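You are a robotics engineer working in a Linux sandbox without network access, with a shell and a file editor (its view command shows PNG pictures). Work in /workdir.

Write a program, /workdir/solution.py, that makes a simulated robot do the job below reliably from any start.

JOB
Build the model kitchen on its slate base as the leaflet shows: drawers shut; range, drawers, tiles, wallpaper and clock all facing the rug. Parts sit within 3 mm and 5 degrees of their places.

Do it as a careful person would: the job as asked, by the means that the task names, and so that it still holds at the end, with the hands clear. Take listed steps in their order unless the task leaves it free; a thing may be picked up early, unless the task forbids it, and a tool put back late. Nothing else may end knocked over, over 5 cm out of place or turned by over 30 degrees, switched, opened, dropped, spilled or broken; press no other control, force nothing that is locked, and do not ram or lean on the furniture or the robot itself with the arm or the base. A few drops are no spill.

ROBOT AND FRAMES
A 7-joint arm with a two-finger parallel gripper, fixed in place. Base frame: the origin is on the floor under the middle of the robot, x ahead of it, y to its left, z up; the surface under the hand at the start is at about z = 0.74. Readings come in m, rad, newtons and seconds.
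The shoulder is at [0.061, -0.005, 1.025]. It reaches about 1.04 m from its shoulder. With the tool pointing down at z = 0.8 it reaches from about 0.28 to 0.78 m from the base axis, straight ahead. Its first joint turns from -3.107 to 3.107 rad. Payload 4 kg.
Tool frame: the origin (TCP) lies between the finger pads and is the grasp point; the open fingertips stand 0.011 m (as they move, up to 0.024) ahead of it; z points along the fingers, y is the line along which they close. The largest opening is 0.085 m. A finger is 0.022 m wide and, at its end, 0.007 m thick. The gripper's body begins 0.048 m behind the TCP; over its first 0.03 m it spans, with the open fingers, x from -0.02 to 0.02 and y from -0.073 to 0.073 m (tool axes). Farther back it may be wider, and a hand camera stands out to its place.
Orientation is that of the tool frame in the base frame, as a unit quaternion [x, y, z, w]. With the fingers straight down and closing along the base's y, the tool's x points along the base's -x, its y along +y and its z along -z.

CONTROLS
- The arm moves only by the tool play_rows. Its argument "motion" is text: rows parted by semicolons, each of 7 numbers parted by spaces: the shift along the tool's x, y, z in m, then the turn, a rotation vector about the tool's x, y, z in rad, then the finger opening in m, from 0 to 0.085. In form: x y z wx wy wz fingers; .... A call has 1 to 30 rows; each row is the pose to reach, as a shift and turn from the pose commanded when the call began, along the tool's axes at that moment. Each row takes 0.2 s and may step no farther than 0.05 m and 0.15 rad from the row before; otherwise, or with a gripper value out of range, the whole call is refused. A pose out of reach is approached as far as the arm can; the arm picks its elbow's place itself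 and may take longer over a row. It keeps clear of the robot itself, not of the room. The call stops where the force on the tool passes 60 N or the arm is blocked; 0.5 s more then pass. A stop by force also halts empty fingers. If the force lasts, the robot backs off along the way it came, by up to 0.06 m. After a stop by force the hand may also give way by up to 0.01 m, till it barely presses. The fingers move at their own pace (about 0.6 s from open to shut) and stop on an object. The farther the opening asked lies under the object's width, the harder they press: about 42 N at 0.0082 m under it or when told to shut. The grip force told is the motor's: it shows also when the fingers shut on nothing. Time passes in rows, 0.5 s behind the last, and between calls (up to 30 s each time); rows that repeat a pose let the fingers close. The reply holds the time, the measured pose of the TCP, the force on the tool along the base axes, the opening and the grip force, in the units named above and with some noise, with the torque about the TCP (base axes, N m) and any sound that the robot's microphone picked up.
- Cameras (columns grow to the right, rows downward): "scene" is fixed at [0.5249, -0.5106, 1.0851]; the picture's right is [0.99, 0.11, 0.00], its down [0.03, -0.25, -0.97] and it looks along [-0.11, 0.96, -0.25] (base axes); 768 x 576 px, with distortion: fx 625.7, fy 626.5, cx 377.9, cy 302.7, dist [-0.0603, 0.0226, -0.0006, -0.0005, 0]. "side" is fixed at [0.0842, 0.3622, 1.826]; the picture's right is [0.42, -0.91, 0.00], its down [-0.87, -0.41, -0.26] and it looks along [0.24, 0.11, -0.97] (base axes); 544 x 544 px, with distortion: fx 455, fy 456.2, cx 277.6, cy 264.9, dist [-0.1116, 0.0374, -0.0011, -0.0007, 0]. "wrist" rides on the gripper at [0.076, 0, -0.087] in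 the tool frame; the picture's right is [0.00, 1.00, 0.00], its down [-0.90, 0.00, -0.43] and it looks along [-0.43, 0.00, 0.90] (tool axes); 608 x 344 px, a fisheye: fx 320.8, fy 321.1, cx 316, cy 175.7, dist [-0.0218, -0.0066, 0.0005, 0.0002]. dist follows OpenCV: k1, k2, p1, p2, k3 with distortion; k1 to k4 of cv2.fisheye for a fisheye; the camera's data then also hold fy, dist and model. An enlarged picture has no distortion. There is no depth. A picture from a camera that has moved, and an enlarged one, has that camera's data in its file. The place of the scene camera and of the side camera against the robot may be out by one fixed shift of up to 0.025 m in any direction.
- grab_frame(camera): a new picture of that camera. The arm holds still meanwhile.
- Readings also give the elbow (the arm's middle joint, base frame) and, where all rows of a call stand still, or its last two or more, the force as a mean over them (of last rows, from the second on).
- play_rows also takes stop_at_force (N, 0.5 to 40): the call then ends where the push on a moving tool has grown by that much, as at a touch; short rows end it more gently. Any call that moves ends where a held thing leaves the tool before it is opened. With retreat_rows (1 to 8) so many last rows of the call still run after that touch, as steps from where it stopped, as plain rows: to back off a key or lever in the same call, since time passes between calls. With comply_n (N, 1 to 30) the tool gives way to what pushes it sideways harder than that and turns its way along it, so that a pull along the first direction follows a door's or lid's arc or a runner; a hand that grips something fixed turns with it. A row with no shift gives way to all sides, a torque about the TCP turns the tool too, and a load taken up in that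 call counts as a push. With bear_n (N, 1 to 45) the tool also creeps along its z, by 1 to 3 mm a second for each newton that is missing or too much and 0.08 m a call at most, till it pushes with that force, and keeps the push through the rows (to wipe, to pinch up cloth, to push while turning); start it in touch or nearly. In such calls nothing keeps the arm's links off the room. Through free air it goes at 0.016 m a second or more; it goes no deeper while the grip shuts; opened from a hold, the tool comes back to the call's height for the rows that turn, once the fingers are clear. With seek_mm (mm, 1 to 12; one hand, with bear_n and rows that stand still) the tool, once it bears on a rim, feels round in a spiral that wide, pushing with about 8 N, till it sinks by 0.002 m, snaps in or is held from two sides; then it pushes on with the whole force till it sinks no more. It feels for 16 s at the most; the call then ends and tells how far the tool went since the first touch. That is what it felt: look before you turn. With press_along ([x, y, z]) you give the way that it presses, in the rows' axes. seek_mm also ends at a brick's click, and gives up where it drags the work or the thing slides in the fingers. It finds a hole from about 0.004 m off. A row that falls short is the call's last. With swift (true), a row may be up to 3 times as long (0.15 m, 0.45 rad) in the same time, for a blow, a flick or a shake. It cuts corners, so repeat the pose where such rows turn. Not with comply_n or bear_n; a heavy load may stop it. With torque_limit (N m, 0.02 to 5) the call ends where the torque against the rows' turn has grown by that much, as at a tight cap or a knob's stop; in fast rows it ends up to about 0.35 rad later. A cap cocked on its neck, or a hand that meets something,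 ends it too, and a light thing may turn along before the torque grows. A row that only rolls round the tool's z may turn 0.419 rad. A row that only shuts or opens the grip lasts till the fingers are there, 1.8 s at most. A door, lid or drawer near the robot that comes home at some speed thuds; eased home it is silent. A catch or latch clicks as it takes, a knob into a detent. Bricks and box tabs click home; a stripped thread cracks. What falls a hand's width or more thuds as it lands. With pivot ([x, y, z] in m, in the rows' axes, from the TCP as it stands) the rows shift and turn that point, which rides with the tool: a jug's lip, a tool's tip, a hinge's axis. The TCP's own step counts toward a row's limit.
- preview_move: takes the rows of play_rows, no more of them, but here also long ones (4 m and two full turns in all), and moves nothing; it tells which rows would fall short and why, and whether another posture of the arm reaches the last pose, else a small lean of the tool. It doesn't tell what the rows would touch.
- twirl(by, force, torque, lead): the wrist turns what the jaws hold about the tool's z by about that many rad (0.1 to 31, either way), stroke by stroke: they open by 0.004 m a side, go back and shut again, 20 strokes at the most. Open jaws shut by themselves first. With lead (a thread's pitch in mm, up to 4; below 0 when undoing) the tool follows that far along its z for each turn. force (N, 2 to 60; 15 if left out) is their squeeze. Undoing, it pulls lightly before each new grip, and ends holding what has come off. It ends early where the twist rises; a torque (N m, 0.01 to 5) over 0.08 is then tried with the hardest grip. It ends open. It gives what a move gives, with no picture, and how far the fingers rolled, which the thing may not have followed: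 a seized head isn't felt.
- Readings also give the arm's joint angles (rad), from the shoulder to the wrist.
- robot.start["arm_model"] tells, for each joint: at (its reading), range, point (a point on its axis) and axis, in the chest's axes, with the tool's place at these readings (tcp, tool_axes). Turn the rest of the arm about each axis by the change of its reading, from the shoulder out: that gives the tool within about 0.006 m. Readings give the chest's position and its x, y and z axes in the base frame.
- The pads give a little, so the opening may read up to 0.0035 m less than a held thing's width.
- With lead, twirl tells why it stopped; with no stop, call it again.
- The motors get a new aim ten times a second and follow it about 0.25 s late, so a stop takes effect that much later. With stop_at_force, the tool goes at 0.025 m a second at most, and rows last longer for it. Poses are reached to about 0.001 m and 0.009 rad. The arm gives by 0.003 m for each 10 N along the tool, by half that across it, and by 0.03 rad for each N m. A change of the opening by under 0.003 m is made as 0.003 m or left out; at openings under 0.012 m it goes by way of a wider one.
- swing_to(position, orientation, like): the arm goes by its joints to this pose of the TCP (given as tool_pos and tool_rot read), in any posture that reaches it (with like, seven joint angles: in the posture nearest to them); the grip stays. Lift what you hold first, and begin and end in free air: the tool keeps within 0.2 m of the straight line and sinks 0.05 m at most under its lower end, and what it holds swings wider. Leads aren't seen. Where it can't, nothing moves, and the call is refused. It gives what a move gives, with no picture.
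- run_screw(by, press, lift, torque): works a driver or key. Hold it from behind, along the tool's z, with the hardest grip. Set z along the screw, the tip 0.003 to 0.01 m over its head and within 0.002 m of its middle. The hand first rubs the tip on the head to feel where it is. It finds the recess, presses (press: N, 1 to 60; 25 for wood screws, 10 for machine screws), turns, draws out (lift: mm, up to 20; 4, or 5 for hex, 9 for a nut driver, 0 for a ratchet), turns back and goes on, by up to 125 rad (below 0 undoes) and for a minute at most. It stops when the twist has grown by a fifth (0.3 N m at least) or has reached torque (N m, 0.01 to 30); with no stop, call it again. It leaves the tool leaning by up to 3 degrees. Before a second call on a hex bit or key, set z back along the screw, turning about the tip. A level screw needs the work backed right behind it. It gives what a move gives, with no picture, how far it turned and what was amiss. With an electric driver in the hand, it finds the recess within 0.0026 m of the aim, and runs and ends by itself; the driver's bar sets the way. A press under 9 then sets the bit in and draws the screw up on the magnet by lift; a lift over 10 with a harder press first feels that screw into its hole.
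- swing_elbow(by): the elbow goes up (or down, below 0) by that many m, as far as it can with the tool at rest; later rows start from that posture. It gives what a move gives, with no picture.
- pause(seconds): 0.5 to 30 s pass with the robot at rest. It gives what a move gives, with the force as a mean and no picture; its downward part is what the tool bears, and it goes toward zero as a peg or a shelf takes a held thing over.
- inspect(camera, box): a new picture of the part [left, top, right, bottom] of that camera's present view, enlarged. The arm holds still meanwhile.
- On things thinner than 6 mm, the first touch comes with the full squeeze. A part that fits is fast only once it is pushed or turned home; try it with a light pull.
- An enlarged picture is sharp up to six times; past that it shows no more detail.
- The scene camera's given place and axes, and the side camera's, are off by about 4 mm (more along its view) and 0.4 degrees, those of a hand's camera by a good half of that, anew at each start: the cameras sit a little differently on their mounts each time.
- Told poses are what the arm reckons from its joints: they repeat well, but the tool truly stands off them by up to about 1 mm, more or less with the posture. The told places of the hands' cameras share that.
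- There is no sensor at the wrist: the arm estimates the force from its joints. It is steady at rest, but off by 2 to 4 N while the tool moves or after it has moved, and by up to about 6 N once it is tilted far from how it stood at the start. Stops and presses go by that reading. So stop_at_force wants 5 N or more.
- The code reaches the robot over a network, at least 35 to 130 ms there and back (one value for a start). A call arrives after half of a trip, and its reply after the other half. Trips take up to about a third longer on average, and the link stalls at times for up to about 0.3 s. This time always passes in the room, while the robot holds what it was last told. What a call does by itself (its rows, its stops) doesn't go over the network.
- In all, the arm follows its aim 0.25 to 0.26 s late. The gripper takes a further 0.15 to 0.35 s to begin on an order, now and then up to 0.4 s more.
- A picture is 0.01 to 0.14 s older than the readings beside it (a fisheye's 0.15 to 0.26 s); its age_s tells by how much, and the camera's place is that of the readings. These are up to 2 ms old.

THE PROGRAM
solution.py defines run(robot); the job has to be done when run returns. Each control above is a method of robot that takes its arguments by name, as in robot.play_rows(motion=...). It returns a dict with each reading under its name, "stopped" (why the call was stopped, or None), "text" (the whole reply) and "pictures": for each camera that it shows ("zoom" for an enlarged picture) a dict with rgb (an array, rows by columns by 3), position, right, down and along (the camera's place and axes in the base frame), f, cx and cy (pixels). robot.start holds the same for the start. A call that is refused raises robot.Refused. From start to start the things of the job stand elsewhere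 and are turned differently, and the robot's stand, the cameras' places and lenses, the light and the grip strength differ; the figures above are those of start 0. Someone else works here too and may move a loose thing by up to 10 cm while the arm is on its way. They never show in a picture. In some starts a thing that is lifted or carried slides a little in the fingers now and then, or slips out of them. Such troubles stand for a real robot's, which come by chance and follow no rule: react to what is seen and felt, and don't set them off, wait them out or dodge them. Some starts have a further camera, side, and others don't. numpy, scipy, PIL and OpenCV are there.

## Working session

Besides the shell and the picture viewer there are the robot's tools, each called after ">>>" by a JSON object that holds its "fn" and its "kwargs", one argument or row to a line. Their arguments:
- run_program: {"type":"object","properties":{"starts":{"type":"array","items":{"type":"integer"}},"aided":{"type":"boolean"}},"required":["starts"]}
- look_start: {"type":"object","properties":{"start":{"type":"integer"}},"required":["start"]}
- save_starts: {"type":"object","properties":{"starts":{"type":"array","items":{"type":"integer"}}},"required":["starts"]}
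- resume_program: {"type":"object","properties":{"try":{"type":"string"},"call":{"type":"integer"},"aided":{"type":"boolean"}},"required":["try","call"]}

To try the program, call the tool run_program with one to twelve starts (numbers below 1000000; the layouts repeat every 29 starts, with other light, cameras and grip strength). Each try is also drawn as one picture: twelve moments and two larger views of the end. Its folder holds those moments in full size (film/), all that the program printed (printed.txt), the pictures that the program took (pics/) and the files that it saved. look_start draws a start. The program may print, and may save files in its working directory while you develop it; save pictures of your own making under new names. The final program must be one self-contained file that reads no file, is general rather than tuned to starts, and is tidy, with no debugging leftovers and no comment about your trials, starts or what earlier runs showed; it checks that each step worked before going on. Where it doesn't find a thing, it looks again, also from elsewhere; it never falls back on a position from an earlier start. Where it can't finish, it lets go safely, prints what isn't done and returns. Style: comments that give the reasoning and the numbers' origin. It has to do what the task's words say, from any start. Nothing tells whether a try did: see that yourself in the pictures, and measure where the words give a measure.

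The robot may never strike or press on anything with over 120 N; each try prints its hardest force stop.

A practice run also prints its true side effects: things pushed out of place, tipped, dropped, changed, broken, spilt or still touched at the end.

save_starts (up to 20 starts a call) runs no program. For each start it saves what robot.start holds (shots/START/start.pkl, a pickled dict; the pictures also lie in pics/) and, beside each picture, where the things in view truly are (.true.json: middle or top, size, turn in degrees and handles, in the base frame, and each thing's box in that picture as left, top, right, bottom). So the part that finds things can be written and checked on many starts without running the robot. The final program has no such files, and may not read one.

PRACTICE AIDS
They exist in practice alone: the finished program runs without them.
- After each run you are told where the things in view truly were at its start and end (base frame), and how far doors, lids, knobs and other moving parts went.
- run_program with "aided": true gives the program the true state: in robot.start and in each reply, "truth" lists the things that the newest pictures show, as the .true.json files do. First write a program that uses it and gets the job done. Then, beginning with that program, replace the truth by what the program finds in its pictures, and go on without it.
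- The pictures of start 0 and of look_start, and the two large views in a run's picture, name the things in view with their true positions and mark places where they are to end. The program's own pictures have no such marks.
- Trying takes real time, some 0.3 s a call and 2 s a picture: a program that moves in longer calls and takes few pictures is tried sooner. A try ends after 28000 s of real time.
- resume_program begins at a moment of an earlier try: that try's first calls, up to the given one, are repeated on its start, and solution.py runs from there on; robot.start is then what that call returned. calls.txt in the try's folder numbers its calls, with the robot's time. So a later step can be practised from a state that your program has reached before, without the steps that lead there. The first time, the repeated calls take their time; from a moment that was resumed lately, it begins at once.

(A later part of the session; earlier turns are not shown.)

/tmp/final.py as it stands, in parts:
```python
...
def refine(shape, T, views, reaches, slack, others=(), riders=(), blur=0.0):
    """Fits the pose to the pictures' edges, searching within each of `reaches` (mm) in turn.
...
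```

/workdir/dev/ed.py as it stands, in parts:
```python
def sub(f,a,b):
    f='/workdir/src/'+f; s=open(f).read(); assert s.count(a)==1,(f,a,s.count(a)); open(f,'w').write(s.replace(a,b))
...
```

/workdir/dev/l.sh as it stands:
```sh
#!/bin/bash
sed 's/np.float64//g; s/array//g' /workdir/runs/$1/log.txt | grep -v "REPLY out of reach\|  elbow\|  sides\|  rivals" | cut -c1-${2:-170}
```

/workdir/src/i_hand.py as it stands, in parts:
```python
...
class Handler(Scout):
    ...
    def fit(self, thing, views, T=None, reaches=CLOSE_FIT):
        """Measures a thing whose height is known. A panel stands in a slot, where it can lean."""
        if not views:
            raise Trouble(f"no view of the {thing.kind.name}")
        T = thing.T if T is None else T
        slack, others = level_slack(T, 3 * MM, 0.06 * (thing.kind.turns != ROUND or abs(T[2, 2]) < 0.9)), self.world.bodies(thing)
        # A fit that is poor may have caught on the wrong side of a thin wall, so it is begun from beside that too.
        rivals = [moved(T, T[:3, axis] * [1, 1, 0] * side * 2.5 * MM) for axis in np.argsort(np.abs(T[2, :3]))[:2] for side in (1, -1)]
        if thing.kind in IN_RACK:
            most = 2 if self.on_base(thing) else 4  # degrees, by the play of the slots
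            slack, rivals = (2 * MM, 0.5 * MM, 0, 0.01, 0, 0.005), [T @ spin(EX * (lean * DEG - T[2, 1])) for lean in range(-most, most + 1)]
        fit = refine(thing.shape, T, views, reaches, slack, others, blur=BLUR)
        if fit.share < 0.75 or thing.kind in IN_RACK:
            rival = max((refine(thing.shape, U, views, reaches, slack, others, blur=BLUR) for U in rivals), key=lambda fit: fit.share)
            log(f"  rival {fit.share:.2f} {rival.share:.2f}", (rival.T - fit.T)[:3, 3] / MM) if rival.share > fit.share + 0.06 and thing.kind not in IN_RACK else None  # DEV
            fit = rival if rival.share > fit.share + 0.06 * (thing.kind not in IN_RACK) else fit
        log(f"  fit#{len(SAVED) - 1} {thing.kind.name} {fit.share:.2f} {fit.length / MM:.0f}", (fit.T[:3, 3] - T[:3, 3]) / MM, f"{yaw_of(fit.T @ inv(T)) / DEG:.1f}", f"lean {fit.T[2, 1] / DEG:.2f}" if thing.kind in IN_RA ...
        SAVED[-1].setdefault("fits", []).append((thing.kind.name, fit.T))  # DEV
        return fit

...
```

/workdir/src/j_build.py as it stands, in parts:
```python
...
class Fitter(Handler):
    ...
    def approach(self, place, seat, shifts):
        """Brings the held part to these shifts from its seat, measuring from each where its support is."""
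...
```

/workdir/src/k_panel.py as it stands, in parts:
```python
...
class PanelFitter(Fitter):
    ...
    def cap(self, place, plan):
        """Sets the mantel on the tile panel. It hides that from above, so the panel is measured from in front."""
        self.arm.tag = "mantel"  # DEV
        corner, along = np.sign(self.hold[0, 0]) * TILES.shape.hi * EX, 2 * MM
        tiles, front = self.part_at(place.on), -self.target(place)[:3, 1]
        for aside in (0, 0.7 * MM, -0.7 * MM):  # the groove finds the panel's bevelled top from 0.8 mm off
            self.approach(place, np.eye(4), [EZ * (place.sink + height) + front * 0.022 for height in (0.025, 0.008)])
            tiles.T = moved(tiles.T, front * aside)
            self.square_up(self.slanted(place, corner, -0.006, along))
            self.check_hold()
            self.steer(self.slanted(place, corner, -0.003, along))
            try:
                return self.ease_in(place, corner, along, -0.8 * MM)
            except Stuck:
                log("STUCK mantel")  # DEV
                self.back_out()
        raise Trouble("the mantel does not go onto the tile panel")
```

>>> {"fn": "run_program", "kwargs": {
  "starts": [21,22,23,24,25,26,27,28,10,4]
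}}

```text
start 21: the program ran to its end; ended at 2816 s after 2059 calls; force stops 0; side effects: none; picture: runs/048_start21/film.png
truly, at the start (base frame, m): model range middle [0.5, 0.543, 0.778], turned -82.0 degrees; model hotplate lid middle [0.345, 0.619, 0.746], turned 19.0 degrees; model hotplate lid middle [0.466, 0.699, 0.746], turned -7.0 degrees; model scone board middle [0.525, 0.032, 0.749], turned -14.0 degrees; model unit carcass middle [0.417, 0.6, 0.776], turned -111.0 degrees; model worktop middle [0.295, 0.247, 0.744], turned 114.0 degrees; model drawer middle [0.323, 0.045, 0.749], turned -96.0 degrees; model drawer middle [0.431, 0.082, 0.749], turned -107.0 degrees; model drawer middle [0.303, 0.363, 0.749], turned -74.0 degrees; model unit carcass middle [0.401, 0.488, 0.776], turned -91.0 degrees; model worktop middle [0.315, 0.495, 0.744], turned 29.0 degrees; model drawer middle [0.338, -0.066, 0.749], turned 110.0 degrees; model drawer middle [0.674, -0.092, 0.749], turned 180.0 degrees; model drawer middle [0.547, -0.051, 0.749], turned -78.0 degrees; model tile panel middle [0.604, 0.546, 0.81], turned -67.0 degrees; model wallpaper wall middle [0.645, 0.564, 0.843], turned -67.0 degrees
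truly, at the end (base frame, m): model range middle [0.454, 0.28, 0.8], turned -90.0 degrees; model hotplate lid middle [0.454, 0.274, 0.84], turned 4.0 degrees; model hotplate lid middle [0.455, 0.235, 0.84], turned 8.0 degrees; model scone board middle [0.454, 0.323, 0.843], turned 63.0 degrees; model unit carcass middle [0.456, 0.183, 0.798], turned -91.0 degrees; model worktop middle [0.454, 0.183, 0.835], turned 89.0 degrees; model drawer middle [0.452, 0.376, 0.819], turned -90.0 degrees; model drawer middle [0.452, 0.183, 0.819], turned -91.0 degrees; model drawer middle [0.452, 0.376, 0.799], turned -90.0 degrees; model unit carcass middle [0.456, 0.377, 0.798], turned -90.0 degrees; model worktop middle [0.454, 0.377, 0.835], turned -90.0 degrees; model drawer middle [0.452, 0.183, 0.799], turned -90.0 degrees; model drawer middle [0.452, 0.184, 0.78], turned -90.0 degrees; model drawer middle [0.452, 0.377, 0.78], turned -90.0 degrees; model tile panel middle [0.484, 0.279, 0.81], turned -90.0 degrees; model wallpaper wall middle [0.504, 0.28, 0.843], turned -90.0 degrees

start 22: the program ran to its end; ended at 2263 s after 1654 calls; force stops 0; side effects: none; picture: runs/048_start22/film.png
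truly, at the start (base frame, m): model range middle [0.13, 0.694, 0.778], turned -49.0 degrees; model hotplate lid middle [0.06, 0.789, 0.746], turned -74.0 degrees; model hotplate lid middle [-0.006, 0.752, 0.746], turned -54.0 degrees; model scone board middle [0.289, 0.286, 0.749], turned 85.0 degrees; model unit carcass middle [0.064, 0.65, 0.776], turned -141.0 degrees; model worktop middle [0.09, 0.485, 0.744], turned 155.0 degrees; model drawer middle [0.447, 0.188, 0.749], turned 122.0 degrees; model drawer middle [0.194, 0.371, 0.749], turned -83.0 degrees; model drawer middle [0.665, 0.286, 0.749], turned -21.0 degrees; model unit carcass middle [0.11, 0.579, 0.776], turned -38.0 degrees; model worktop middle [-0.045, 0.622, 0.744], turned -30.0 degrees; model drawer middle [0.56, 0.225, 0.749], turned -43.0 degrees; model drawer middle [0.399, 0.262, 0.749], turned 52.0 degrees; model drawer middle [0.479, 0.37, 0.749], turned -17.0 degrees; model tile panel middle [0.215, 0.765, 0.81], turned -42.0 degrees; model wallpaper wall middle [0.245, 0.798, 0.843], turned -42.0 degrees
truly, at the end (base frame, m): model range middle [0.3, 0.484, 0.8], turned -45.0 degrees; model hotplate lid middle [0.332, 0.452, 0.84], turned -44.0 degrees; model hotplate lid middle [0.305, 0.479, 0.84], turned -54.0 degrees; model scone board middle [0.27, 0.513, 0.843], turned 144.0 degrees; model unit carcass middle [0.37, 0.416, 0.798], turned -44.0 degrees; model worktop middle [0.232, 0.553, 0.835], turned 135.0 degrees; model drawer middle [0.367, 0.413, 0.819], turned -44.0 degrees; model drawer middle [0.23, 0.551, 0.819], turned -45.0 degrees; model drawer middle [0.367, 0.414, 0.78], turned -44.0 degrees; model unit carcass middle [0.233, 0.554, 0.798], turned -45.0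 degrees; model worktop middle [0.368, 0.415, 0.835], turned -44.0 degrees; model drawer middle [0.23, 0.55, 0.78], turned -45.0 degrees; model drawer middle [0.366, 0.412, 0.799], turned -45.0 degrees; model drawer middle [0.23, 0.551, 0.799], turned -45.0 degrees; model tile panel middle [0.322, 0.504, 0.81], turned -45.0 degrees; model wallpaper wall middle [0.243, 0.794, 0.843], turned -42.0 degrees

start 23: the program ran to its end; ended at 2590 s after 1770 calls; force stops 0; side effects: none; picture: runs/048_start23/film.png
truly, at the start (base frame, m): model range middle [0.295, 0.383, 0.778], turned 25.0 degrees; model hotplate lid middle [0.181, 0.322, 0.746], turned -123.0 degrees; model hotplate lid middle [0.273, 0.518, 0.746], turned 83.0 degrees; model scone board middle [0.581, 0.035, 0.749], turned -31.0 degrees; model unit carcass middle [0.574, 0.6, 0.776], turned -144.0 degrees; model worktop middle [0.365, 0.144, 0.744], turned -142.0 degrees; model drawer middle [0.606, -0.1, 0.749], turned 44.0 degrees; model drawer middle [0.483, 0.029, 0.749], turned 170.0 degrees; model drawer middle [0.682, 0.125, 0.749], turned 59.0 degrees; model unit carcass middle [0.281, 0.241, 0.776], turned 51.0 degrees; model worktop middle [0.177, 0.477, 0.744], turned 133.0 degrees; model drawer middle [0.551, -0.049, 0.749], turned -24.0 degrees; model drawer middle [0.814, 0.044, 0.749], turned 95.0 degrees; model drawer middle [0.663, 0.005, 0.749], turned -50.0 degrees; model tile panel middle [0.392, 0.504, 0.81], turned -34.0 degrees; model wallpaper wall middle [0.417, 0.541, 0.843], turned -34.0 degrees
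truly, at the end (base frame, m): model range middle [0.477, 0.235, 0.8], turned -45.0 degrees; model hotplate lid middle [0.481, 0.231, 0.84], turned 163.0 degrees; model hotplate lid middle [0.508, 0.203, 0.84], turned -97.0 degrees; model scone board middle [0.447, 0.265, 0.843], turned -46.0 degrees; model unit carcass middle [0.547, 0.169, 0.798], turned -45.0 degrees; model worktop middle [0.546, 0.167, 0.835], turned 135.0 degrees; model drawer middle [0.407, 0.303, 0.819], turned -45.0 degrees; model drawer middle [0.544, 0.166, 0.799], turned -45.0 degrees; model drawer middle [0.407, 0.303, 0.799], turned -45.0 degrees; model unit carcass middle [0.41, 0.306, 0.798], turned -45.0 degrees; model worktop middle [0.408, 0.305, 0.835], turned 135.0 degrees; model drawer middle [0.544, 0.166, 0.78], turned -45.0 degrees; model drawer middle [0.543, 0.167, 0.819], turned -45.0 degrees; model drawer middle [0.407, 0.303, 0.78], turned -45.0 degrees; model tile panel middle [0.498, 0.258, 0.81], turned -45.0 degrees; model wallpaper wall middle [0.513, 0.271, 0.843], turned -45.0 degrees

start 24: the program ran to its end; ended at 2731 s after 1860 calls; force stops 0; side effects: none; picture: runs/048_start24/film.png
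truly, at the start (base frame, m): model range middle [0.226, 0.494, 0.778], turned -48.0 degrees; model hotplate lid middle [0.017, 0.49, 0.746], turned 98.0 degrees; model hotplate lid middle [0.162, 0.635, 0.746], turned -53.0 degrees; model scone board middle [0.771, 0.155, 0.749], turned -58.0 degrees; model unit carcass middle [0.455, 0.671, 0.776], turned 173.0 degrees; model worktop middle [0.238, 0.273, 0.744], turned 149.0 degrees; model drawer middle [0.571, 0.155, 0.749], turned -138.0 degrees; model drawer middle [0.346, 0.164, 0.749], turned -72.0 degrees; model drawer middle [0.816, 0.232, 0.749], turned 50.0 degrees; model unit carcass middle [0.089, 0.441, 0.776], turned 47.0 degrees; model worktop middle [0.175, 0.397, 0.744], turned 65.0 degrees; model drawer middle [0.47, 0.059, 0.749], turned -52.0 degrees; model drawer middle [0.622, 0.032, 0.749], turned 51.0 degrees; model drawer middle [0.566, -0.026, 0.749], turned 105.0 degrees; model tile panel middle [0.324, 0.549, 0.81], turned -45.0 degrees; model wallpaper wall middle [0.356, 0.581, 0.843], turned -45.0 degrees
truly, at the end (base frame, m): model range middle [0.406, 0.307, 0.8], turned -45.0 degrees; model hotplate lid middle [0.438, 0.275, 0.84], turned -45.0 degrees; model hotplate lid middle [0.41, 0.303, 0.84], turned -128.0 degrees; model scone board middle [0.377, 0.337, 0.843], turned -89.0 degrees; model unit carcass middle [0.476, 0.24, 0.798], turned -45.0 degrees; model worktop middle [0.475, 0.238, 0.835], turned 135.0 degrees; model drawer middle [0.336, 0.374, 0.78], turned -45.0 degrees; model drawer middle [0.336, 0.374, 0.819], turned -45.0 degrees; model drawer middle [0.473, 0.237, 0.819], turned -45.0 degrees; model unit carcass middle [0.339, 0.377, 0.798], turned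 -45.0 degrees; model worktop middle [0.337, 0.376, 0.835], turned 135.0 degrees; model drawer middle [0.336, 0.374, 0.799], turned -45.0 degrees; model drawer middle [0.473, 0.236, 0.78], turned -45.0 degrees; model drawer middle [0.473, 0.237, 0.799], turned -45.0 degrees; model tile panel middle [0.427, 0.328, 0.81], turned -45.0 degrees; model wallpaper wall middle [0.441, 0.343, 0.843], turned -45.0 degrees

start 25: the program ran to its end; ended at 4292 s after 3038 calls; force stops 0; side effects: none; picture: runs/048_start25/film.png
truly, at the start (base frame, m): model range middle [0.32, 0.603, 0.778], turned -41.0 degrees; model hotplate lid middle [0.258, 0.373, 0.746], turned -128.0 degrees; model hotplate lid middle [0.204, 0.722, 0.746], turned 31.0 degrees; model scone board middle [0.609, 0.403, 0.749], turned -174.0 degrees; model unit carcass middle [0.223, 0.58, 0.776], turned -52.0 degrees; model worktop middle [0.111, 0.601, 0.744], turned -116.0 degrees; model drawer middle [0.351, 0.296, 0.749], turned 40.0 degrees; model drawer middle [0.543, 0.103, 0.749], turned -136.0 degrees; model drawer middle [0.72, 0.209, 0.749], turned 40.0 degrees; model unit carcass middle [0.284, 0.527, 0.776], turned -47.0 degrees; model worktop middle [0.215, 0.45, 0.744], turned -143.0 degrees; model drawer middle [0.668, 0.119, 0.749], turned -88.0 degrees; model drawer middle [0.766, 0.284, 0.749], turned -142.0 degrees; model drawer middle [0.579, 0.247, 0.749], turned -85.0 degrees; model tile panel middle [0.346, 0.691, 0.81], turned -39.0 degrees; model wallpaper wall middle [0.374, 0.726, 0.843], turned -39.0 degrees
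truly, at the end (base frame, m): model range middle [0.441, 0.412, 0.8], turned -45.0 degrees; model hotplate lid middle [0.445, 0.409, 0.84], turned -98.0 degrees; model hotplate lid middle [0.473, 0.381, 0.84], turned 77.0 degrees; model scone board middle [0.411, 0.442, 0.843], turned -84.0 degrees; model unit carcass middle [0.374, 0.482, 0.798], turned -45.0 degrees; model worktop middle [0.509, 0.345, 0.835], turned 135.0 degrees; model drawer middle [0.508, 0.343, 0.78], turned -45.0 degrees; model drawer middle [0.371, 0.479, 0.799], turned -44.0 degrees; model drawer middle [0.371, 0.479, 0.819], turned -45.0 degrees; model unit carcass middle [0.511, 0.346, 0.798], turned -45.0 degrees; model worktop middle [0.372, 0.481, 0.835], turned 135.0 degrees; model drawer middle [0.508, 0.344, 0.799], turned -45.0 degrees; model drawer middle [0.508, 0.343, 0.819], turned -45.0 degrees; model drawer middle [0.371, 0.479, 0.78], turned -45.0 degrees; model tile panel middle [0.463, 0.433, 0.81], turned -45.0 degrees; model wallpaper wall middle [0.37, 0.722, 0.843], turned -38.0 degrees

start 26: the program ran to its end; ended at 2178 s after 1188 calls; force stops 0; side effects: none; picture: runs/048_start26/film.png
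truly, at the start (base frame, m): model range middle [0.269, 0.573, 0.778], turned -45.0 degrees; model hotplate lid middle [0.478, 0.71, 0.746], turned -55.0 degrees; model hotplate lid middle [0.204, 0.399, 0.746], turned 175.0 degrees; model scone board middle [0.77, 0.199, 0.749], turned -114.0 degrees; model unit carcass middle [0.185, 0.565, 0.776], turned -45.0 degrees; model worktop middle [0.104, 0.54, 0.744], turned -25.0 degrees; model drawer middle [0.355, 0.217, 0.749], turned 55.0 degrees; model drawer middle [0.446, 0.142, 0.749], turned -8.0 degrees; model drawer middle [0.569, 0.275, 0.749], turned -165.0 degrees; model unit carcass middle [0.271, 0.296, 0.776], turned -99.0 degrees; model worktop middle [0.241, 0.499, 0.744], turned -37.0 degrees; model drawer middle [0.692, 0.172, 0.749], turned 111.0 degrees; model drawer middle [0.581, 0.15, 0.749], turned 37.0 degrees; model drawer middle [0.694, 0.289, 0.749], turned 10.0 degrees; model tile panel middle [0.268, 0.679, 0.81], turned -41.0 degrees; model wallpaper wall middle [0.298, 0.712, 0.843], turned -41.0 degrees
truly, at the end (base frame, m): model range middle [0.269, 0.573, 0.778], turned -45.0 degrees; model hotplate lid middle [0.478, 0.71, 0.746], turned -55.0 degrees; model hotplate lid middle [0.204, 0.399, 0.746], turned 175.0 degrees; model scone board middle [0.77, 0.199, 0.749], turned -114.0 degrees; model unit carcass middle [0.339, 0.448, 0.798], turned -45.0 degrees; model worktop middle [0.337, 0.446, 0.835], turned -45.0 degrees; model drawer middle [0.336, 0.444, 0.819], turned -45.0 degrees; model drawer middle [0.335, 0.444, 0.799], turned -45.0 degrees; model drawer middle [0.473, 0.307, 0.799], turned -45.0 degrees; model unit carcass middle [0.476, 0.31, 0.798],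 turned -45.0 degrees; model worktop middle [0.254, 0.441, 0.757], turned -45.0 degrees; model drawer middle [0.473, 0.308, 0.819], turned -45.0 degrees; model drawer middle [0.336, 0.445, 0.78], turned -45.0 degrees; model drawer middle [0.473, 0.308, 0.78], turned -45.0 degrees; model tile panel middle [0.268, 0.679, 0.81], turned -41.0 degrees; model wallpaper wall middle [0.298, 0.712, 0.843], turned -41.0 degrees

start 27: the program ran to its end; ended at 3491 s after 2262 calls; force stops 0; side effects: none; picture: runs/048_start27/film.png
truly, at the start (base frame, m): model range middle [0.58, 0.384, 0.778], turned -102.0 degrees; model hotplate lid middle [0.425, 0.56, 0.746], turned -165.0 degrees; model hotplate lid middle [0.398, 0.375, 0.746], turned 150.0 degrees; model scone board middle [0.688, -0.062, 0.749], turned -97.0 degrees; model unit carcass middle [0.399, 0.463, 0.776], turned 103.0 degrees; model worktop middle [0.478, 0.355, 0.744], turned 43.0 degrees; model drawer middle [0.429, -0.061, 0.749], turned -147.0 degrees; model drawer middle [0.605, -0.14, 0.749], turned 95.0 degrees; model drawer middle [0.617, -0.061, 0.749], turned -33.0 degrees; model unit carcass middle [0.833, 0.342, 0.776], turned 116.0 degrees; model worktop middle [0.384, 0.212, 0.744], turned 5.0 degrees; model drawer middle [0.53, -0.253, 0.749], turned -7.0 degrees; model drawer middle [0.409, 0.033, 0.749], turned -165.0 degrees; model drawer middle [0.479, -0.148, 0.749], turned 38.0 degrees; model tile panel middle [0.671, 0.385, 0.81], turned -90.0 degrees; model wallpaper wall middle [0.716, 0.385, 0.843], turned -90.0 degrees
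truly, at the end (base frame, m): model range middle [0.553, 0.13, 0.8], turned -90.0 degrees; model hotplate lid middle [0.553, 0.123, 0.84], turned -179.0 degrees; model hotplate lid middle [0.553, 0.084, 0.84], turned 180.0 degrees; model scone board middle [0.553, 0.172, 0.843], turned 8.0 degrees; model unit carcass middle [0.556, 0.227, 0.798], turned -90.0 degrees; model worktop middle [0.554, 0.227, 0.835], turned 90.0 degrees; model drawer middle [0.551, 0.227, 0.819], turned -90.0 degrees; model drawer middle [0.551, 0.033, 0.819], turned -90.0 degrees; model drawer middle [0.552, 0.033, 0.799], turned -90.0 degrees; model unit carcass middle [0.556, 0.034, 0.798], turned -90.0 degrees; model worktop middle [0.554, 0.033, 0.835], turned -90.0 degrees; model drawer middle [0.552, 0.227, 0.78], turned -90.0 degrees; model drawer middle [0.552, 0.033, 0.78], turned -90.0 degrees; model drawer middle [0.552, 0.227, 0.799], turned -90.0 degrees; model tile panel middle [0.584, 0.13, 0.81], turned -90.0 degrees; model wallpaper wall middle [0.604, 0.13, 0.843], turned -90.0 degrees

start 28: the program ran to its end; ended at 2226 s after 1618 calls; force stops 0; side effects: none; picture: runs/048_start28/film.png
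truly, at the start (base frame, m): model range middle [0.264, 0.696, 0.778], turned -47.0 degrees; model hotplate lid middle [0.05, 0.755, 0.746], turned 148.0 degrees; model hotplate lid middle [0.17, 0.461, 0.746], turned 108.0 degrees; model scone board middle [0.556, 0.391, 0.749], turned -132.0 degrees; model unit carcass middle [0.208, 0.64, 0.776], turned -44.0 degrees; model worktop middle [0.059, 0.585, 0.744], turned -58.0 degrees; model drawer middle [0.244, 0.403, 0.749], turned -57.0 degrees; model drawer middle [0.35, 0.293, 0.749], turned -40.0 degrees; model drawer middle [0.696, 0.265, 0.749], turned -152.0 degrees; model unit carcass middle [0.183, 0.559, 0.776], turned 159.0 degrees; model worktop middle [0.005, 0.681, 0.744], turned -94.0 degrees; model drawer middle [0.489, 0.206, 0.749], turned -2.0 degrees; model drawer middle [0.623, 0.346, 0.749], turned -24.0 degrees; model drawer middle [0.563, 0.128, 0.749], turned -161.0 degrees; model tile panel middle [0.309, 0.786, 0.81], turned -35.0 degrees; model wallpaper wall middle [0.334, 0.823, 0.843], turned -35.0 degrees
truly, at the end (base frame, m): model range middle [0.371, 0.484, 0.8], turned -45.0 degrees; model hotplate lid middle [0.402, 0.452, 0.84], turned 178.0 degrees; model hotplate lid middle [0.375, 0.479, 0.84], turned 123.0 degrees; model scone board middle [0.341, 0.513, 0.843], turned -57.0 degrees; model unit carcass middle [0.304, 0.554, 0.798], turned -45.0 degrees; model worktop middle [0.302, 0.553, 0.835], turned -45.0 degrees; model drawer middle [0.3, 0.551, 0.78], turned -45.0 degrees; model drawer middle [0.301, 0.551, 0.819], turned -45.0 degrees; model drawer middle [0.437, 0.414, 0.819], turned -45.0 degrees; model unit carcass middle [0.441, 0.417, 0.798], turned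 -45.0 degrees; model worktop middle [0.439, 0.415, 0.835], turned 136.0 degrees; model drawer middle [0.438, 0.414, 0.78], turned -45.0 degrees; model drawer middle [0.301, 0.55, 0.799], turned -45.0 degrees; model drawer middle [0.437, 0.414, 0.799], turned -45.0 degrees; model tile panel middle [0.392, 0.505, 0.81], turned -45.0 degrees; model wallpaper wall middle [0.406, 0.519, 0.843], turned -45.0 degrees

start 10: the program ran to its end; ended at 3982 s after 2363 calls; force stops 0; side effects: none; picture: runs/048_start10/film.png
truly, at the start (base frame, m): model range middle [0.488, 0.26, 0.778], turned -86.0 degrees; model hotplate lid middle [0.422, 0.304, 0.746], turned -65.0 degrees; model hotplate lid middle [0.591, 0.45, 0.746], turned 95.0 degrees; model scone board middle [0.448, -0.165, 0.749], turned -71.0 degrees; model unit carcass middle [0.366, 0.449, 0.776], turned 8.0 degrees; model worktop middle [0.451, 0.42, 0.744], turned 74.0 degrees; model drawer middle [0.374, -0.145, 0.749], turned 178.0 degrees; model drawer middle [0.476, -0.272, 0.749], turned -73.0 degrees; model drawer middle [0.347, 0.095, 0.749], turned -180.0 degrees; model unit carcass middle [0.778, 0.202, 0.776], turned 100.0 degrees; model worktop middle [0.349, 0.277, 0.744], turned 76.0 degrees; model drawer middle [0.362, -0.236, 0.749], turned -73.0 degrees; model drawer middle [0.4, -0.367, 0.749], turned 41.0 degrees; model drawer middle [0.634, -0.284, 0.749], turned -113.0 degrees; model tile panel middle [0.583, 0.293, 0.81], turned -96.0 degrees; model wallpaper wall middle [0.627, 0.288, 0.843], turned -96.0 degrees
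truly, at the end (base frame, m): model range middle [0.504, 0.03, 0.8], turned -90.0 degrees; model hotplate lid middle [0.503, 0.024, 0.84], turned -65.0 degrees; model hotplate lid middle [0.504, -0.015, 0.84], turned -68.0 degrees; model scone board middle [0.504, 0.072, 0.843], turned 48.0 degrees; model unit carcass middle [0.506, 0.127, 0.798], turned -90.0 degrees; model worktop middle [0.504, 0.127, 0.835], turned 90.0 degrees; model drawer middle [0.502, 0.127, 0.819], turned -90.0 degrees; model drawer middle [0.502, 0.128, 0.78], turned -90.0 degrees; model drawer middle [0.501, -0.067, 0.78], turned -90.0 degrees; model unit carcass middle [0.505, -0.067, 0.798], turned -90.0 degrees; model worktop middle [0.503, -0.067, 0.835], turned 89.0 degrees; model drawer middle [0.502, 0.128, 0.799], turned -90.0 degrees; model drawer middle [0.501, -0.067, 0.819], turned -90.0 degrees; model drawer middle [0.501, -0.067, 0.799], turned -90.0 degrees; model tile panel middle [0.534, 0.03, 0.81], turned -90.0 degrees; model wallpaper wall middle [0.554, 0.031, 0.843], turned -90.0 degrees

start 4: the program ran to its end; ended at 3031 s after 2086 calls; force stops 0; side effects: none; picture: runs/048_start4/film.png
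truly, at the start (base frame, m): model range middle [0.353, 0.567, 0.778], turned -46.0 degrees; model hotplate lid middle [0.185, 0.539, 0.746], turned -133.0 degrees; model hotplate lid middle [0.231, 0.435, 0.746], turned 75.0 degrees; model scone board middle [0.733, 0.265, 0.749], turned 146.0 degrees; model unit carcass middle [0.267, 0.502, 0.776], turned -12.0 degrees; model worktop middle [0.324, 0.328, 0.744], turned -146.0 degrees; model drawer middle [0.537, 0.152, 0.749], turned -46.0 degrees; model drawer middle [0.378, 0.254, 0.749], turned 89.0 degrees; model drawer middle [0.579, 0.215, 0.749], turned -75.0 degrees; model unit carcass middle [0.474, 0.717, 0.776], turned -117.0 degrees; model worktop middle [0.176, 0.637, 0.744], turned -55.0 degrees; model drawer middle [0.835, 0.215, 0.749], turned 120.0 degrees; model drawer middle [0.762, 0.098, 0.749], turned 141.0 degrees; model drawer middle [0.65, 0.122, 0.749], turned 86.0 degrees; model tile panel middle [0.377, 0.642, 0.81], turned -44.0 degrees; model wallpaper wall middle [0.409, 0.674, 0.843], turned -44.0 degrees
truly, at the end (base frame, m): model range middle [0.476, 0.377, 0.8], turned -45.0 degrees; model hotplate lid middle [0.48, 0.373, 0.84], turned 151.0 degrees; model hotplate lid middle [0.508, 0.346, 0.84], turned -30.0 degrees; model scone board middle [0.446, 0.407, 0.843], turned 116.0 degrees; model unit carcass middle [0.409, 0.447, 0.798], turned -45.0 degrees; model worktop middle [0.545, 0.308, 0.835], turned 135.0 degrees; model drawer middle [0.406, 0.444, 0.78], turned -45.0 degrees; model drawer middle [0.406, 0.443, 0.799], turned -45.0 degrees; model drawer middle [0.543, 0.306, 0.799], turned -45.0 degrees; model unit carcass middle [0.546, 0.31, 0.798],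 turned -45.0 degrees; model worktop middle [0.408, 0.445, 0.835], turned -46.0 degrees; model drawer middle [0.543, 0.307, 0.819], turned -45.0 degrees; model drawer middle [0.406, 0.444, 0.819], turned -45.0 degrees; model drawer middle [0.544, 0.306, 0.78], turned -45.0 degrees; model tile panel middle [0.498, 0.398, 0.81], turned -45.0 degrees; model wallpaper wall middle [0.512, 0.413, 0.843], turned -45.0 degrees
```

```bash
cd /workdir; for s in 21 22 23 24 25 26 27 28 10 4; do echo "== $s: $(dev/l.sh 048_start$s | grep -c BUILT) built; $(dev/l.sh 048_start$s | grep -c DONE) done"; dev/l.sh 048_start$s 130 | grep "TROUBLE\|DROPPED\|STUCK\|REGRIP\|straighten\|AUDIT\|Error\|nudge\|let down" | sed 's/TROUBLE//; s/  */ /g' | uniq -f1 -c | sed 's/^ *//' | cut -c1-100 | head -16; done
```

```text
== 21: 20 built; 1 done
3 [1815] STUCK mantel
1 [1880] the mantel does not go onto the tile panel
1 [1971] STUCK mantel
1 [2612] straighten wallpaper wall
== 22: 18 built; 1 done
1 [762] the carcass has been moved
1 [2050] STUCK mantel
1 ValueError: attempt to get argmin of an empty sequence
== 23: 20 built; 1 done
1 [504] the drawer has been moved
== 24: 20 built; 1 done
1 [681] the drawer has been moved
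1 [908] nudge drawer [-3.33 34.84 0. ] [ 0.21 0.46 -0.86]
1 [925] the drawer has been nudged
1 [983] nudge drawer [ -8.82 -33.87 0. ] [ 0.35 0.32 -0.88]
1 [1002] the drawer has been nudged
1 [1592] the arm stopped (stopped in row 9: the held thing left the tool; the commanded pose is now 
1 [1593] DROPPED hotplate lid at [-163.01 -61.07 16.3 ]
1 [1893] STUCK mantel
1 [2455] REGRIP 1.5400434494058297 6.186330018402391
== 25: 18 built; 1 done
1 [1070] the drawer caught on the carcass
3 [1979] STUCK mantel
1 [2034] the mantel does not go onto the tile panel
3 [2124] STUCK mantel
1 [2187] the mantel does not go onto the tile panel
1 [2278] STUCK mantel
1 [2481] the vase did not stay where it was put
1 [2765] the vase is not in the fingers
1 [3207] the vase did not stay where it was put
1 [3867] AUDIT loose plant
1 [4081] the vase did not stay where it was put
1 [4274] the vase is not in the fingers
5 [4277] the arm stopped (short of its aim)
1  log("", trouble) # DEV
1 SystemError: dev abort
== 26: 9 built; 1 done
1 [730] the drawer has been moved
1 [1077] the arm stopped (stopped in row 8: the held thing left the tool; the commanded pose is now 
1 [1078] DROPPED worktop at [-148.61 -54.97 93.8 ]
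1 [1372] the arm stopped (stopped in row 4: the held thing left the tool; the commanded pose is now 
1 [1373] DROPPED worktop at [-137.17 -52.17 81.02]
9 [1556] no way to take the worktop
1  self.nudge(thing)
1  File "/workdir/src/i_hand.py", line 332, in nudge
== 27: 20 built; 1 done
1 [1029] the drawer does not show in the fingers
1 [1032] let down drawer
1 [1052] the drawer has been let down as it hung
1 [1147] the drawer has been moved
1 [2040] the hotplate lid has been moved
1 [3200] the wallpaper wall does not go into its place
== 28: 20 built; 1 done
1 [783] the drawer has been moved
== 10: 20 built; 1 done
1 [528] the arm stopped (stopped in row 8: the held thing left the tool; the commanded pose is now t
1 [529] DROPPED drawer at [-22.21 -16.44 89.71]
1 [678] the arm stopped (stopped in row 4: the held thing left the tool; the commanded pose is now t
1 [679] DROPPED drawer at [-38.6 -27.31 89.79]
4 [1570] no way to take the drawer
2 [1816] the drawer has been moved
1 [2837] the arm stopped (stopped in row 8: the held thing left the tool; the commanded pose is now 
1 [2838] DROPPED hotplate lid at [-371.8 59.59 92.29]
== 4: 20 built; 1 done
1 [279] the carcass has been moved
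1 [1257] the arm stopped (stopped in row 1: the held thing left the tool; the commanded pose is now 
1 [1258] DROPPED worktop at [ -72.82 -129.57 -8.1 ]
1 [1835] the arm stopped (stopped in row 5: the held thing left the tool; the commanded pose is now 
1 [1836] DROPPED mantel at [-13.38 90.37 102.04]
1 [2077] STUCK mantel
1 [2285] the vase stands beside its place
```

```bash
cd /workdir; for s in 21 25 22 24 4 23 27 28 10; do echo "== $s"; dev/l.sh 048_start$s 150| sed -n '/=== 15/,/BUILT 15/p' | grep "plan\|SLID\|STUCK\|feel\|ease 7\|tile panel" | sed 's/^\[[0-9]*\] *//; s/  */ /g; s/\[ /[/g; s/tile panel//; s/feel \[[^]]*\] /F/; s/ease 7 \(\[[^]]*\]\).*/E\1/; s/plan mantel [0-9.]* \[\([-0-9.]*\).*/\nP\1/' | tr '\n' '|' | sed 's/STUCK mantel|/STUCK\n/g' | cut -c1-200 | head -8; echo; done
```

```text
== 21
|P0.|fit#249  0.86 222 [-0.42 -0.98 -0.01] 0.2 lean 3.23|F[-0.45 0.98 0.72] [0.28 -0.96 0.58]|E[-0.63 2.18 4.45]|STUCK
SLID 0.84 [-0.1 0.04 -0.15] [-0.01 2.08 -0.01]|fit#254  0.82 475 [-0.26 0.25 -0. ] -0.2 lean 0.62|F[-0.4 0.86 0.61] [2.31 -0.21 -1.31]|E[-0.49 1.75 4.4 ]|STUCK
SLID 0.83 [-0.58 -0.05 0.24] [-0.01 2.1 -0. ]|fit#259  0.81 468 [0.25 0.14 0. ] 0.2 lean 0.31|F[-0.5 0.77 0.53] [2.66 -0.65 0.57]|E[-0.16 0.94 3.82]|STUCK
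TROUBLE the mantel does not go onto the ||P0.|fit#274  0.86 221 [-0.35 -1.02 -0.01] -0.1 lean 3.04|F[-0.19 -0.24 0.78] [1.86 -0.16 2.3 ]|E[-0.27 0.55 4.46]|STUCK
SLID 0.81 [-0.13 -0.11 -0.34] [0. 1.91 0.17]|fit#279  0.81 482 [-0.25 0.86 -0. ] -0.1 lean 0.53|F[-0.3 0.34 0.19] [2.78 0.3 -1.25]|E[0.02 0.71 -0.03]|

== 25
|P0.|fit#286  0.89 218 [0.65 -0.99 -0.01] 0.1 lean 2.71|F[-0.31 0.5 1.46] [1.26 -1.83 1.86]|E[-0.5 1.45 3.2 ]|STUCK
fit#291  0.82 484 [-0.47 0.73 0. ] -0.2 lean 0.39|F[0.01 -0.1 0.15] [1.81 -0.96 -1.28]|E[-0.07 1.55 3.23]|STUCK
fit#296  0.87 463 [0.13 0.35 0.01] 0.1 lean 0.13|F[0.1 0.24 0.51] [0.03 -1.83 -0.66]|E[-1.4 0.53 2.83]|STUCK
TROUBLE the mantel does not go onto the |SLID 0.88 [0.12 -0.05 2.5 ] [-0.02 -0.84 -0.02]||P0.|fit#311  0.89 220 [0.57 -0.92 -0.01] 0.1 lean 2.75|F[-0.49 -0.03 0.81] [2.5 -1.85 0.41]|E[-0.23 0.68 3.06]
SLID 0.86 [-0.19 -0.03 0.12] [-0.02 2.26 -0.1 ]|fit#316  0.82 478 [-0.62 0.73 -0. ] -0.3 lean 0.63|F[-0.51 0.47 0.7 ] [-0.65 -1.57 -0.31]|E[0.42 0.49 2.37]|STUCK
SLID 0.86 [-0.39 0.02 -0.27] [0. 1.68 -0.02]|fit#321  0.79 446 [-0.04 0.07 -0. ] 0.1 lean 0.13|F[-0.64 0.16 1.38] [-0.21 -1.55 0.26]|E[-0.05 0.36 2.95]|STUCK
TROUBLE the mantel does not go onto the |SLID 0.91 [-0.41 -0. 2.48] [0. 0.91 0.04]||P0.|fit#336  0.88 219 [0.6 -0.99 -0.01] 0.0 lean 2.83|F[-0.02 -0.07 1.11] [-0.83 -1.82 1.66]|E[0.01 0.83 3.16]|STUCK
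fit#341  0.81 492 [-0.8 0.52 -0. ] -0.2 lean 0.35|F[-0.41 0.57 -0.13] [0.24 -0.28 -3.26]|E[-0.21 0.24 -0.34]|

== 22
|P0.|fit#272  0.87 458 [0.27 0.18 0.01] 0.0 lean 0.25|F[0.09 0. 0.86] [2.18 -1.01 4.76]|E[-0.82 0.54 4.48]|STUCK
SLID 0.85 [-0.19 -0.08 -0.08] [-0.03 2.59 0.14]|fit#277  0.86 461 [-0.26 0.25 0. ] -0.1 lean 0.30|F[-0.07 0.06 -0.52] [0.92 -0.58 2.13]|E[-0.71 0.51 0.28]|

== 24
|P0.|fit#300  0.87 476 [-0.71 0.32 0. ] -0.1 lean 0.01|F[0.31 0.46 1.38] [0.92 -0.77 1.07]|E[0.16 1.72 4.48]|STUCK
fit#305  0.86 491 [-0.19 -0.1 0. ] 0.0 lean -0.03|F[-0.09 0.97 0.78] [-0.02 0.75 2.05]|E[-0.29 0.24 -0.51]|

== 4
|P-40.||P0.|SLID 0.80 [-0.06 -0.02 3.7 ] [-0.01 -0.29 -0.01]|fit#337  0.84 493 [-0.33 -0.28 0. ] -0.1 lean 1.23|F[0.62 0.79 0.96] [-0.14 2.33 2.16]|E[-0.17 2.24 4.61]|STUCK
fit#342  0.87 487 [0.22 -0.38 -0. ] -0.0 lean 1.34|F[-0.11 0.5 -0.21] [-0.33 1.58 1.37]|E[-0.14 0.42 -0.52]|

== 23
|P0.|fit#282  0.89 452 [0.25 -0.16 0. ] -0.1 lean -0.09|F[-0.53 -0.24 -1.04] [1.55 -1.6 0.63]|E[-0.06 -0.35 -0.52]|

== 27
|P-40.|fit#361  0.84 408 [-0.15 -0.7 -0. ] 0.2 lean 0.28|F[-0.3 -0.1 -0.68] [-0.29 -1.79 -0.83]|E[0.16 -0.03 -0.43]|

== 28
|P0.|fit#262  0.86 460 [0.2 -0.67 0.01] -0.1 lean 0.05|F[-0.58 -0.08 -1.03] [-1.48 -0.19 0.01]|E[0.17 0.48 -0.85]|

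== 10
|P0.|fit#394  0.86 459 [-0.16 0.22 -0. ] 0.0 lean 0.63|F[-0.87 -0.32 -0.28] [-0.51 0.72 -0.76]|E[0.03 0.4 -0.67]|
```

```bash
cd /workdir; cat > /tmp/e7.py <<'E'
exec(open('/workdir/dev/ed.py').read())
sub('k_panel.py','''        for aside in (0, 0.7 * MM, -0.7 * MM):  # the groove finds the panel's bevelled top from 0.8 mm off
            self.approach(place, np.eye(4), [EZ * (place.sink + height) + front * 0.022 for height in (0.025, 0.008)])
''','''        # The groove finds the panel's top from 0.5 mm off, and the arm lands no better than that.
        for aside in np.array([0.3, 0.7, 0.3, -0.1, 1.0, -0.4]) * MM:
            self.approach(place, np.eye(4), [EZ * (place.sink + height) + front * 0.028 for height in (0.025, 0.008)])
''')
sub('i_hand.py','''            rival = max((refine(thing.shape, U, views, reaches, slack, others, blur=BLUR) for U in rivals), key=lambda fit: fit.share)
''','''            fits = [refine(thing.shape, U, views, reaches, slack, others, blur=BLUR) for U in rivals]
            rival = max(fits, key=lambda fit: fit.share)
''')
E
echo; dev/l.sh 048_start22 170 | head -48 | grep -v "^\[[0-9]*\] \(drawer\|nut\|hinge\|worktop\|carcass\)"; dev/l.sh 048_start22 | tail -12
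```

```text
[52] calibrated 6 [ 0.55  1.73 -1.75] [-0.04 -0.19 -0.13] [289.99 473.56 762.  ] -44.95549320095418
[129] full rack [((0.61), ([-258.97,  152.32])), ((0.3), ([-519.61,   67.51])), ((0.3), ([-245.06,   95.38])), ((0.24), ([-452.89,   77.62])), ((0.24), ([-233.06,  193.59
[129] leaflet [((0.54), ([100.21, 201.8 ])), ((0.52), ([100.22, 201.86])), ((0.33), ([ 344.51, -189.3 ])), ((0.31), ([-378.17, -188.75])), ((0.3), ([-456.93, -188.69])), 
[178] calibrated 17 [ 0.74  0.95 -1.84] [-0.15 -0.24 -0.09] [289.98 473.59 762.  ] -44.99794044480508
[220] range 0.77 -> range 0.77 [-268.61   41.38]
[220] mantel 0.86 -> mantel 0.86 [ 36.16 135.85]
[220] scone board 0.83 -> scone board 0.83 [ 131.9 -133.2]
[247] vase 0.58 -> vase 0.78 [235.11  -2.13]
[258] plant 0.63 -> plant 0.70 [303.46  75.46]
[270] clock 0.46 -> clock 0.49 [277.87 407.95]
[276] clock 0.42 -> clock 0.45 [298.21 408.05]
[298] clock 0.39 -> clock 0.37 [-587.05  145.21]
[304] clock 0.36 -> clock 0.40 [-585.94  144.29]
[314] hotplate lid 0.71 -> hotplate lid 0.78 [-405.43  -12.91]
[322] hotplate lid 0.66 -> hotplate lid 0.73 [-385.31   59.46]
[468] clock 0.44 -> clock 0.50 [275.21 410.4 ]
[488] clock 0.42 -> clock 0.34 [ -48.   -227.84]
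[502] clock 0.41 -> clock 0.49 [291.   410.27]
[511] clock 0.40 -> clock 0.32 [490.17 291.63]
[530] clock 0.40 -> clock 0.31 [ -58.55 -222.88]
[702] clock 0.53 -> clock 0.44 [461.05 324.47]
[709] clock 0.51 -> clock 0.48 [523.88 316.54]
[715] clock 0.47 -> clock 0.45 [462.23 340.2 ]
[723] clock 0.42 -> clock 0.49 [337.67 410.26]
[734] clock 0.42 -> clock 0.44 [380.8  408.02]
[734] COMPARE []
[734] CHECKPOINT stock 442
[734] === 0 carcass
[753]   fit#1 carcass 0.90 1039 [-0.13 -0.06  0.  ] -0.0 
[753]   fit#1 carcass 0.60 1037 [-0.13 -0.04  0.  ] -0.1 
[753]   marks 0.92
[753]   marks 0.18
  File "/workdir/src/l_job.py", line 84, in fetch
    thing = loose[np.argmin([cost - 20 * self.on_base(thing) for cost, thing in zip(costs, loose)])]
                  ~~~~~~~~~^^^^^^^^^^^^^^^^^^^^^^^^^^^^^^^^^^^^^^^^^^^^^^^^^^^^^^^^^^^^^^^^^^^^^^^^
    return _wrapfunc(a, 'argmin', axis=axis, out=out, **kwds)
    return _wrapit(obj, method, *args, **kwds)
    result = getattr(arr, method)(*args, **kwds)
ValueError: attempt to get argmin of an empty sequence

[2263] CPU 253
```

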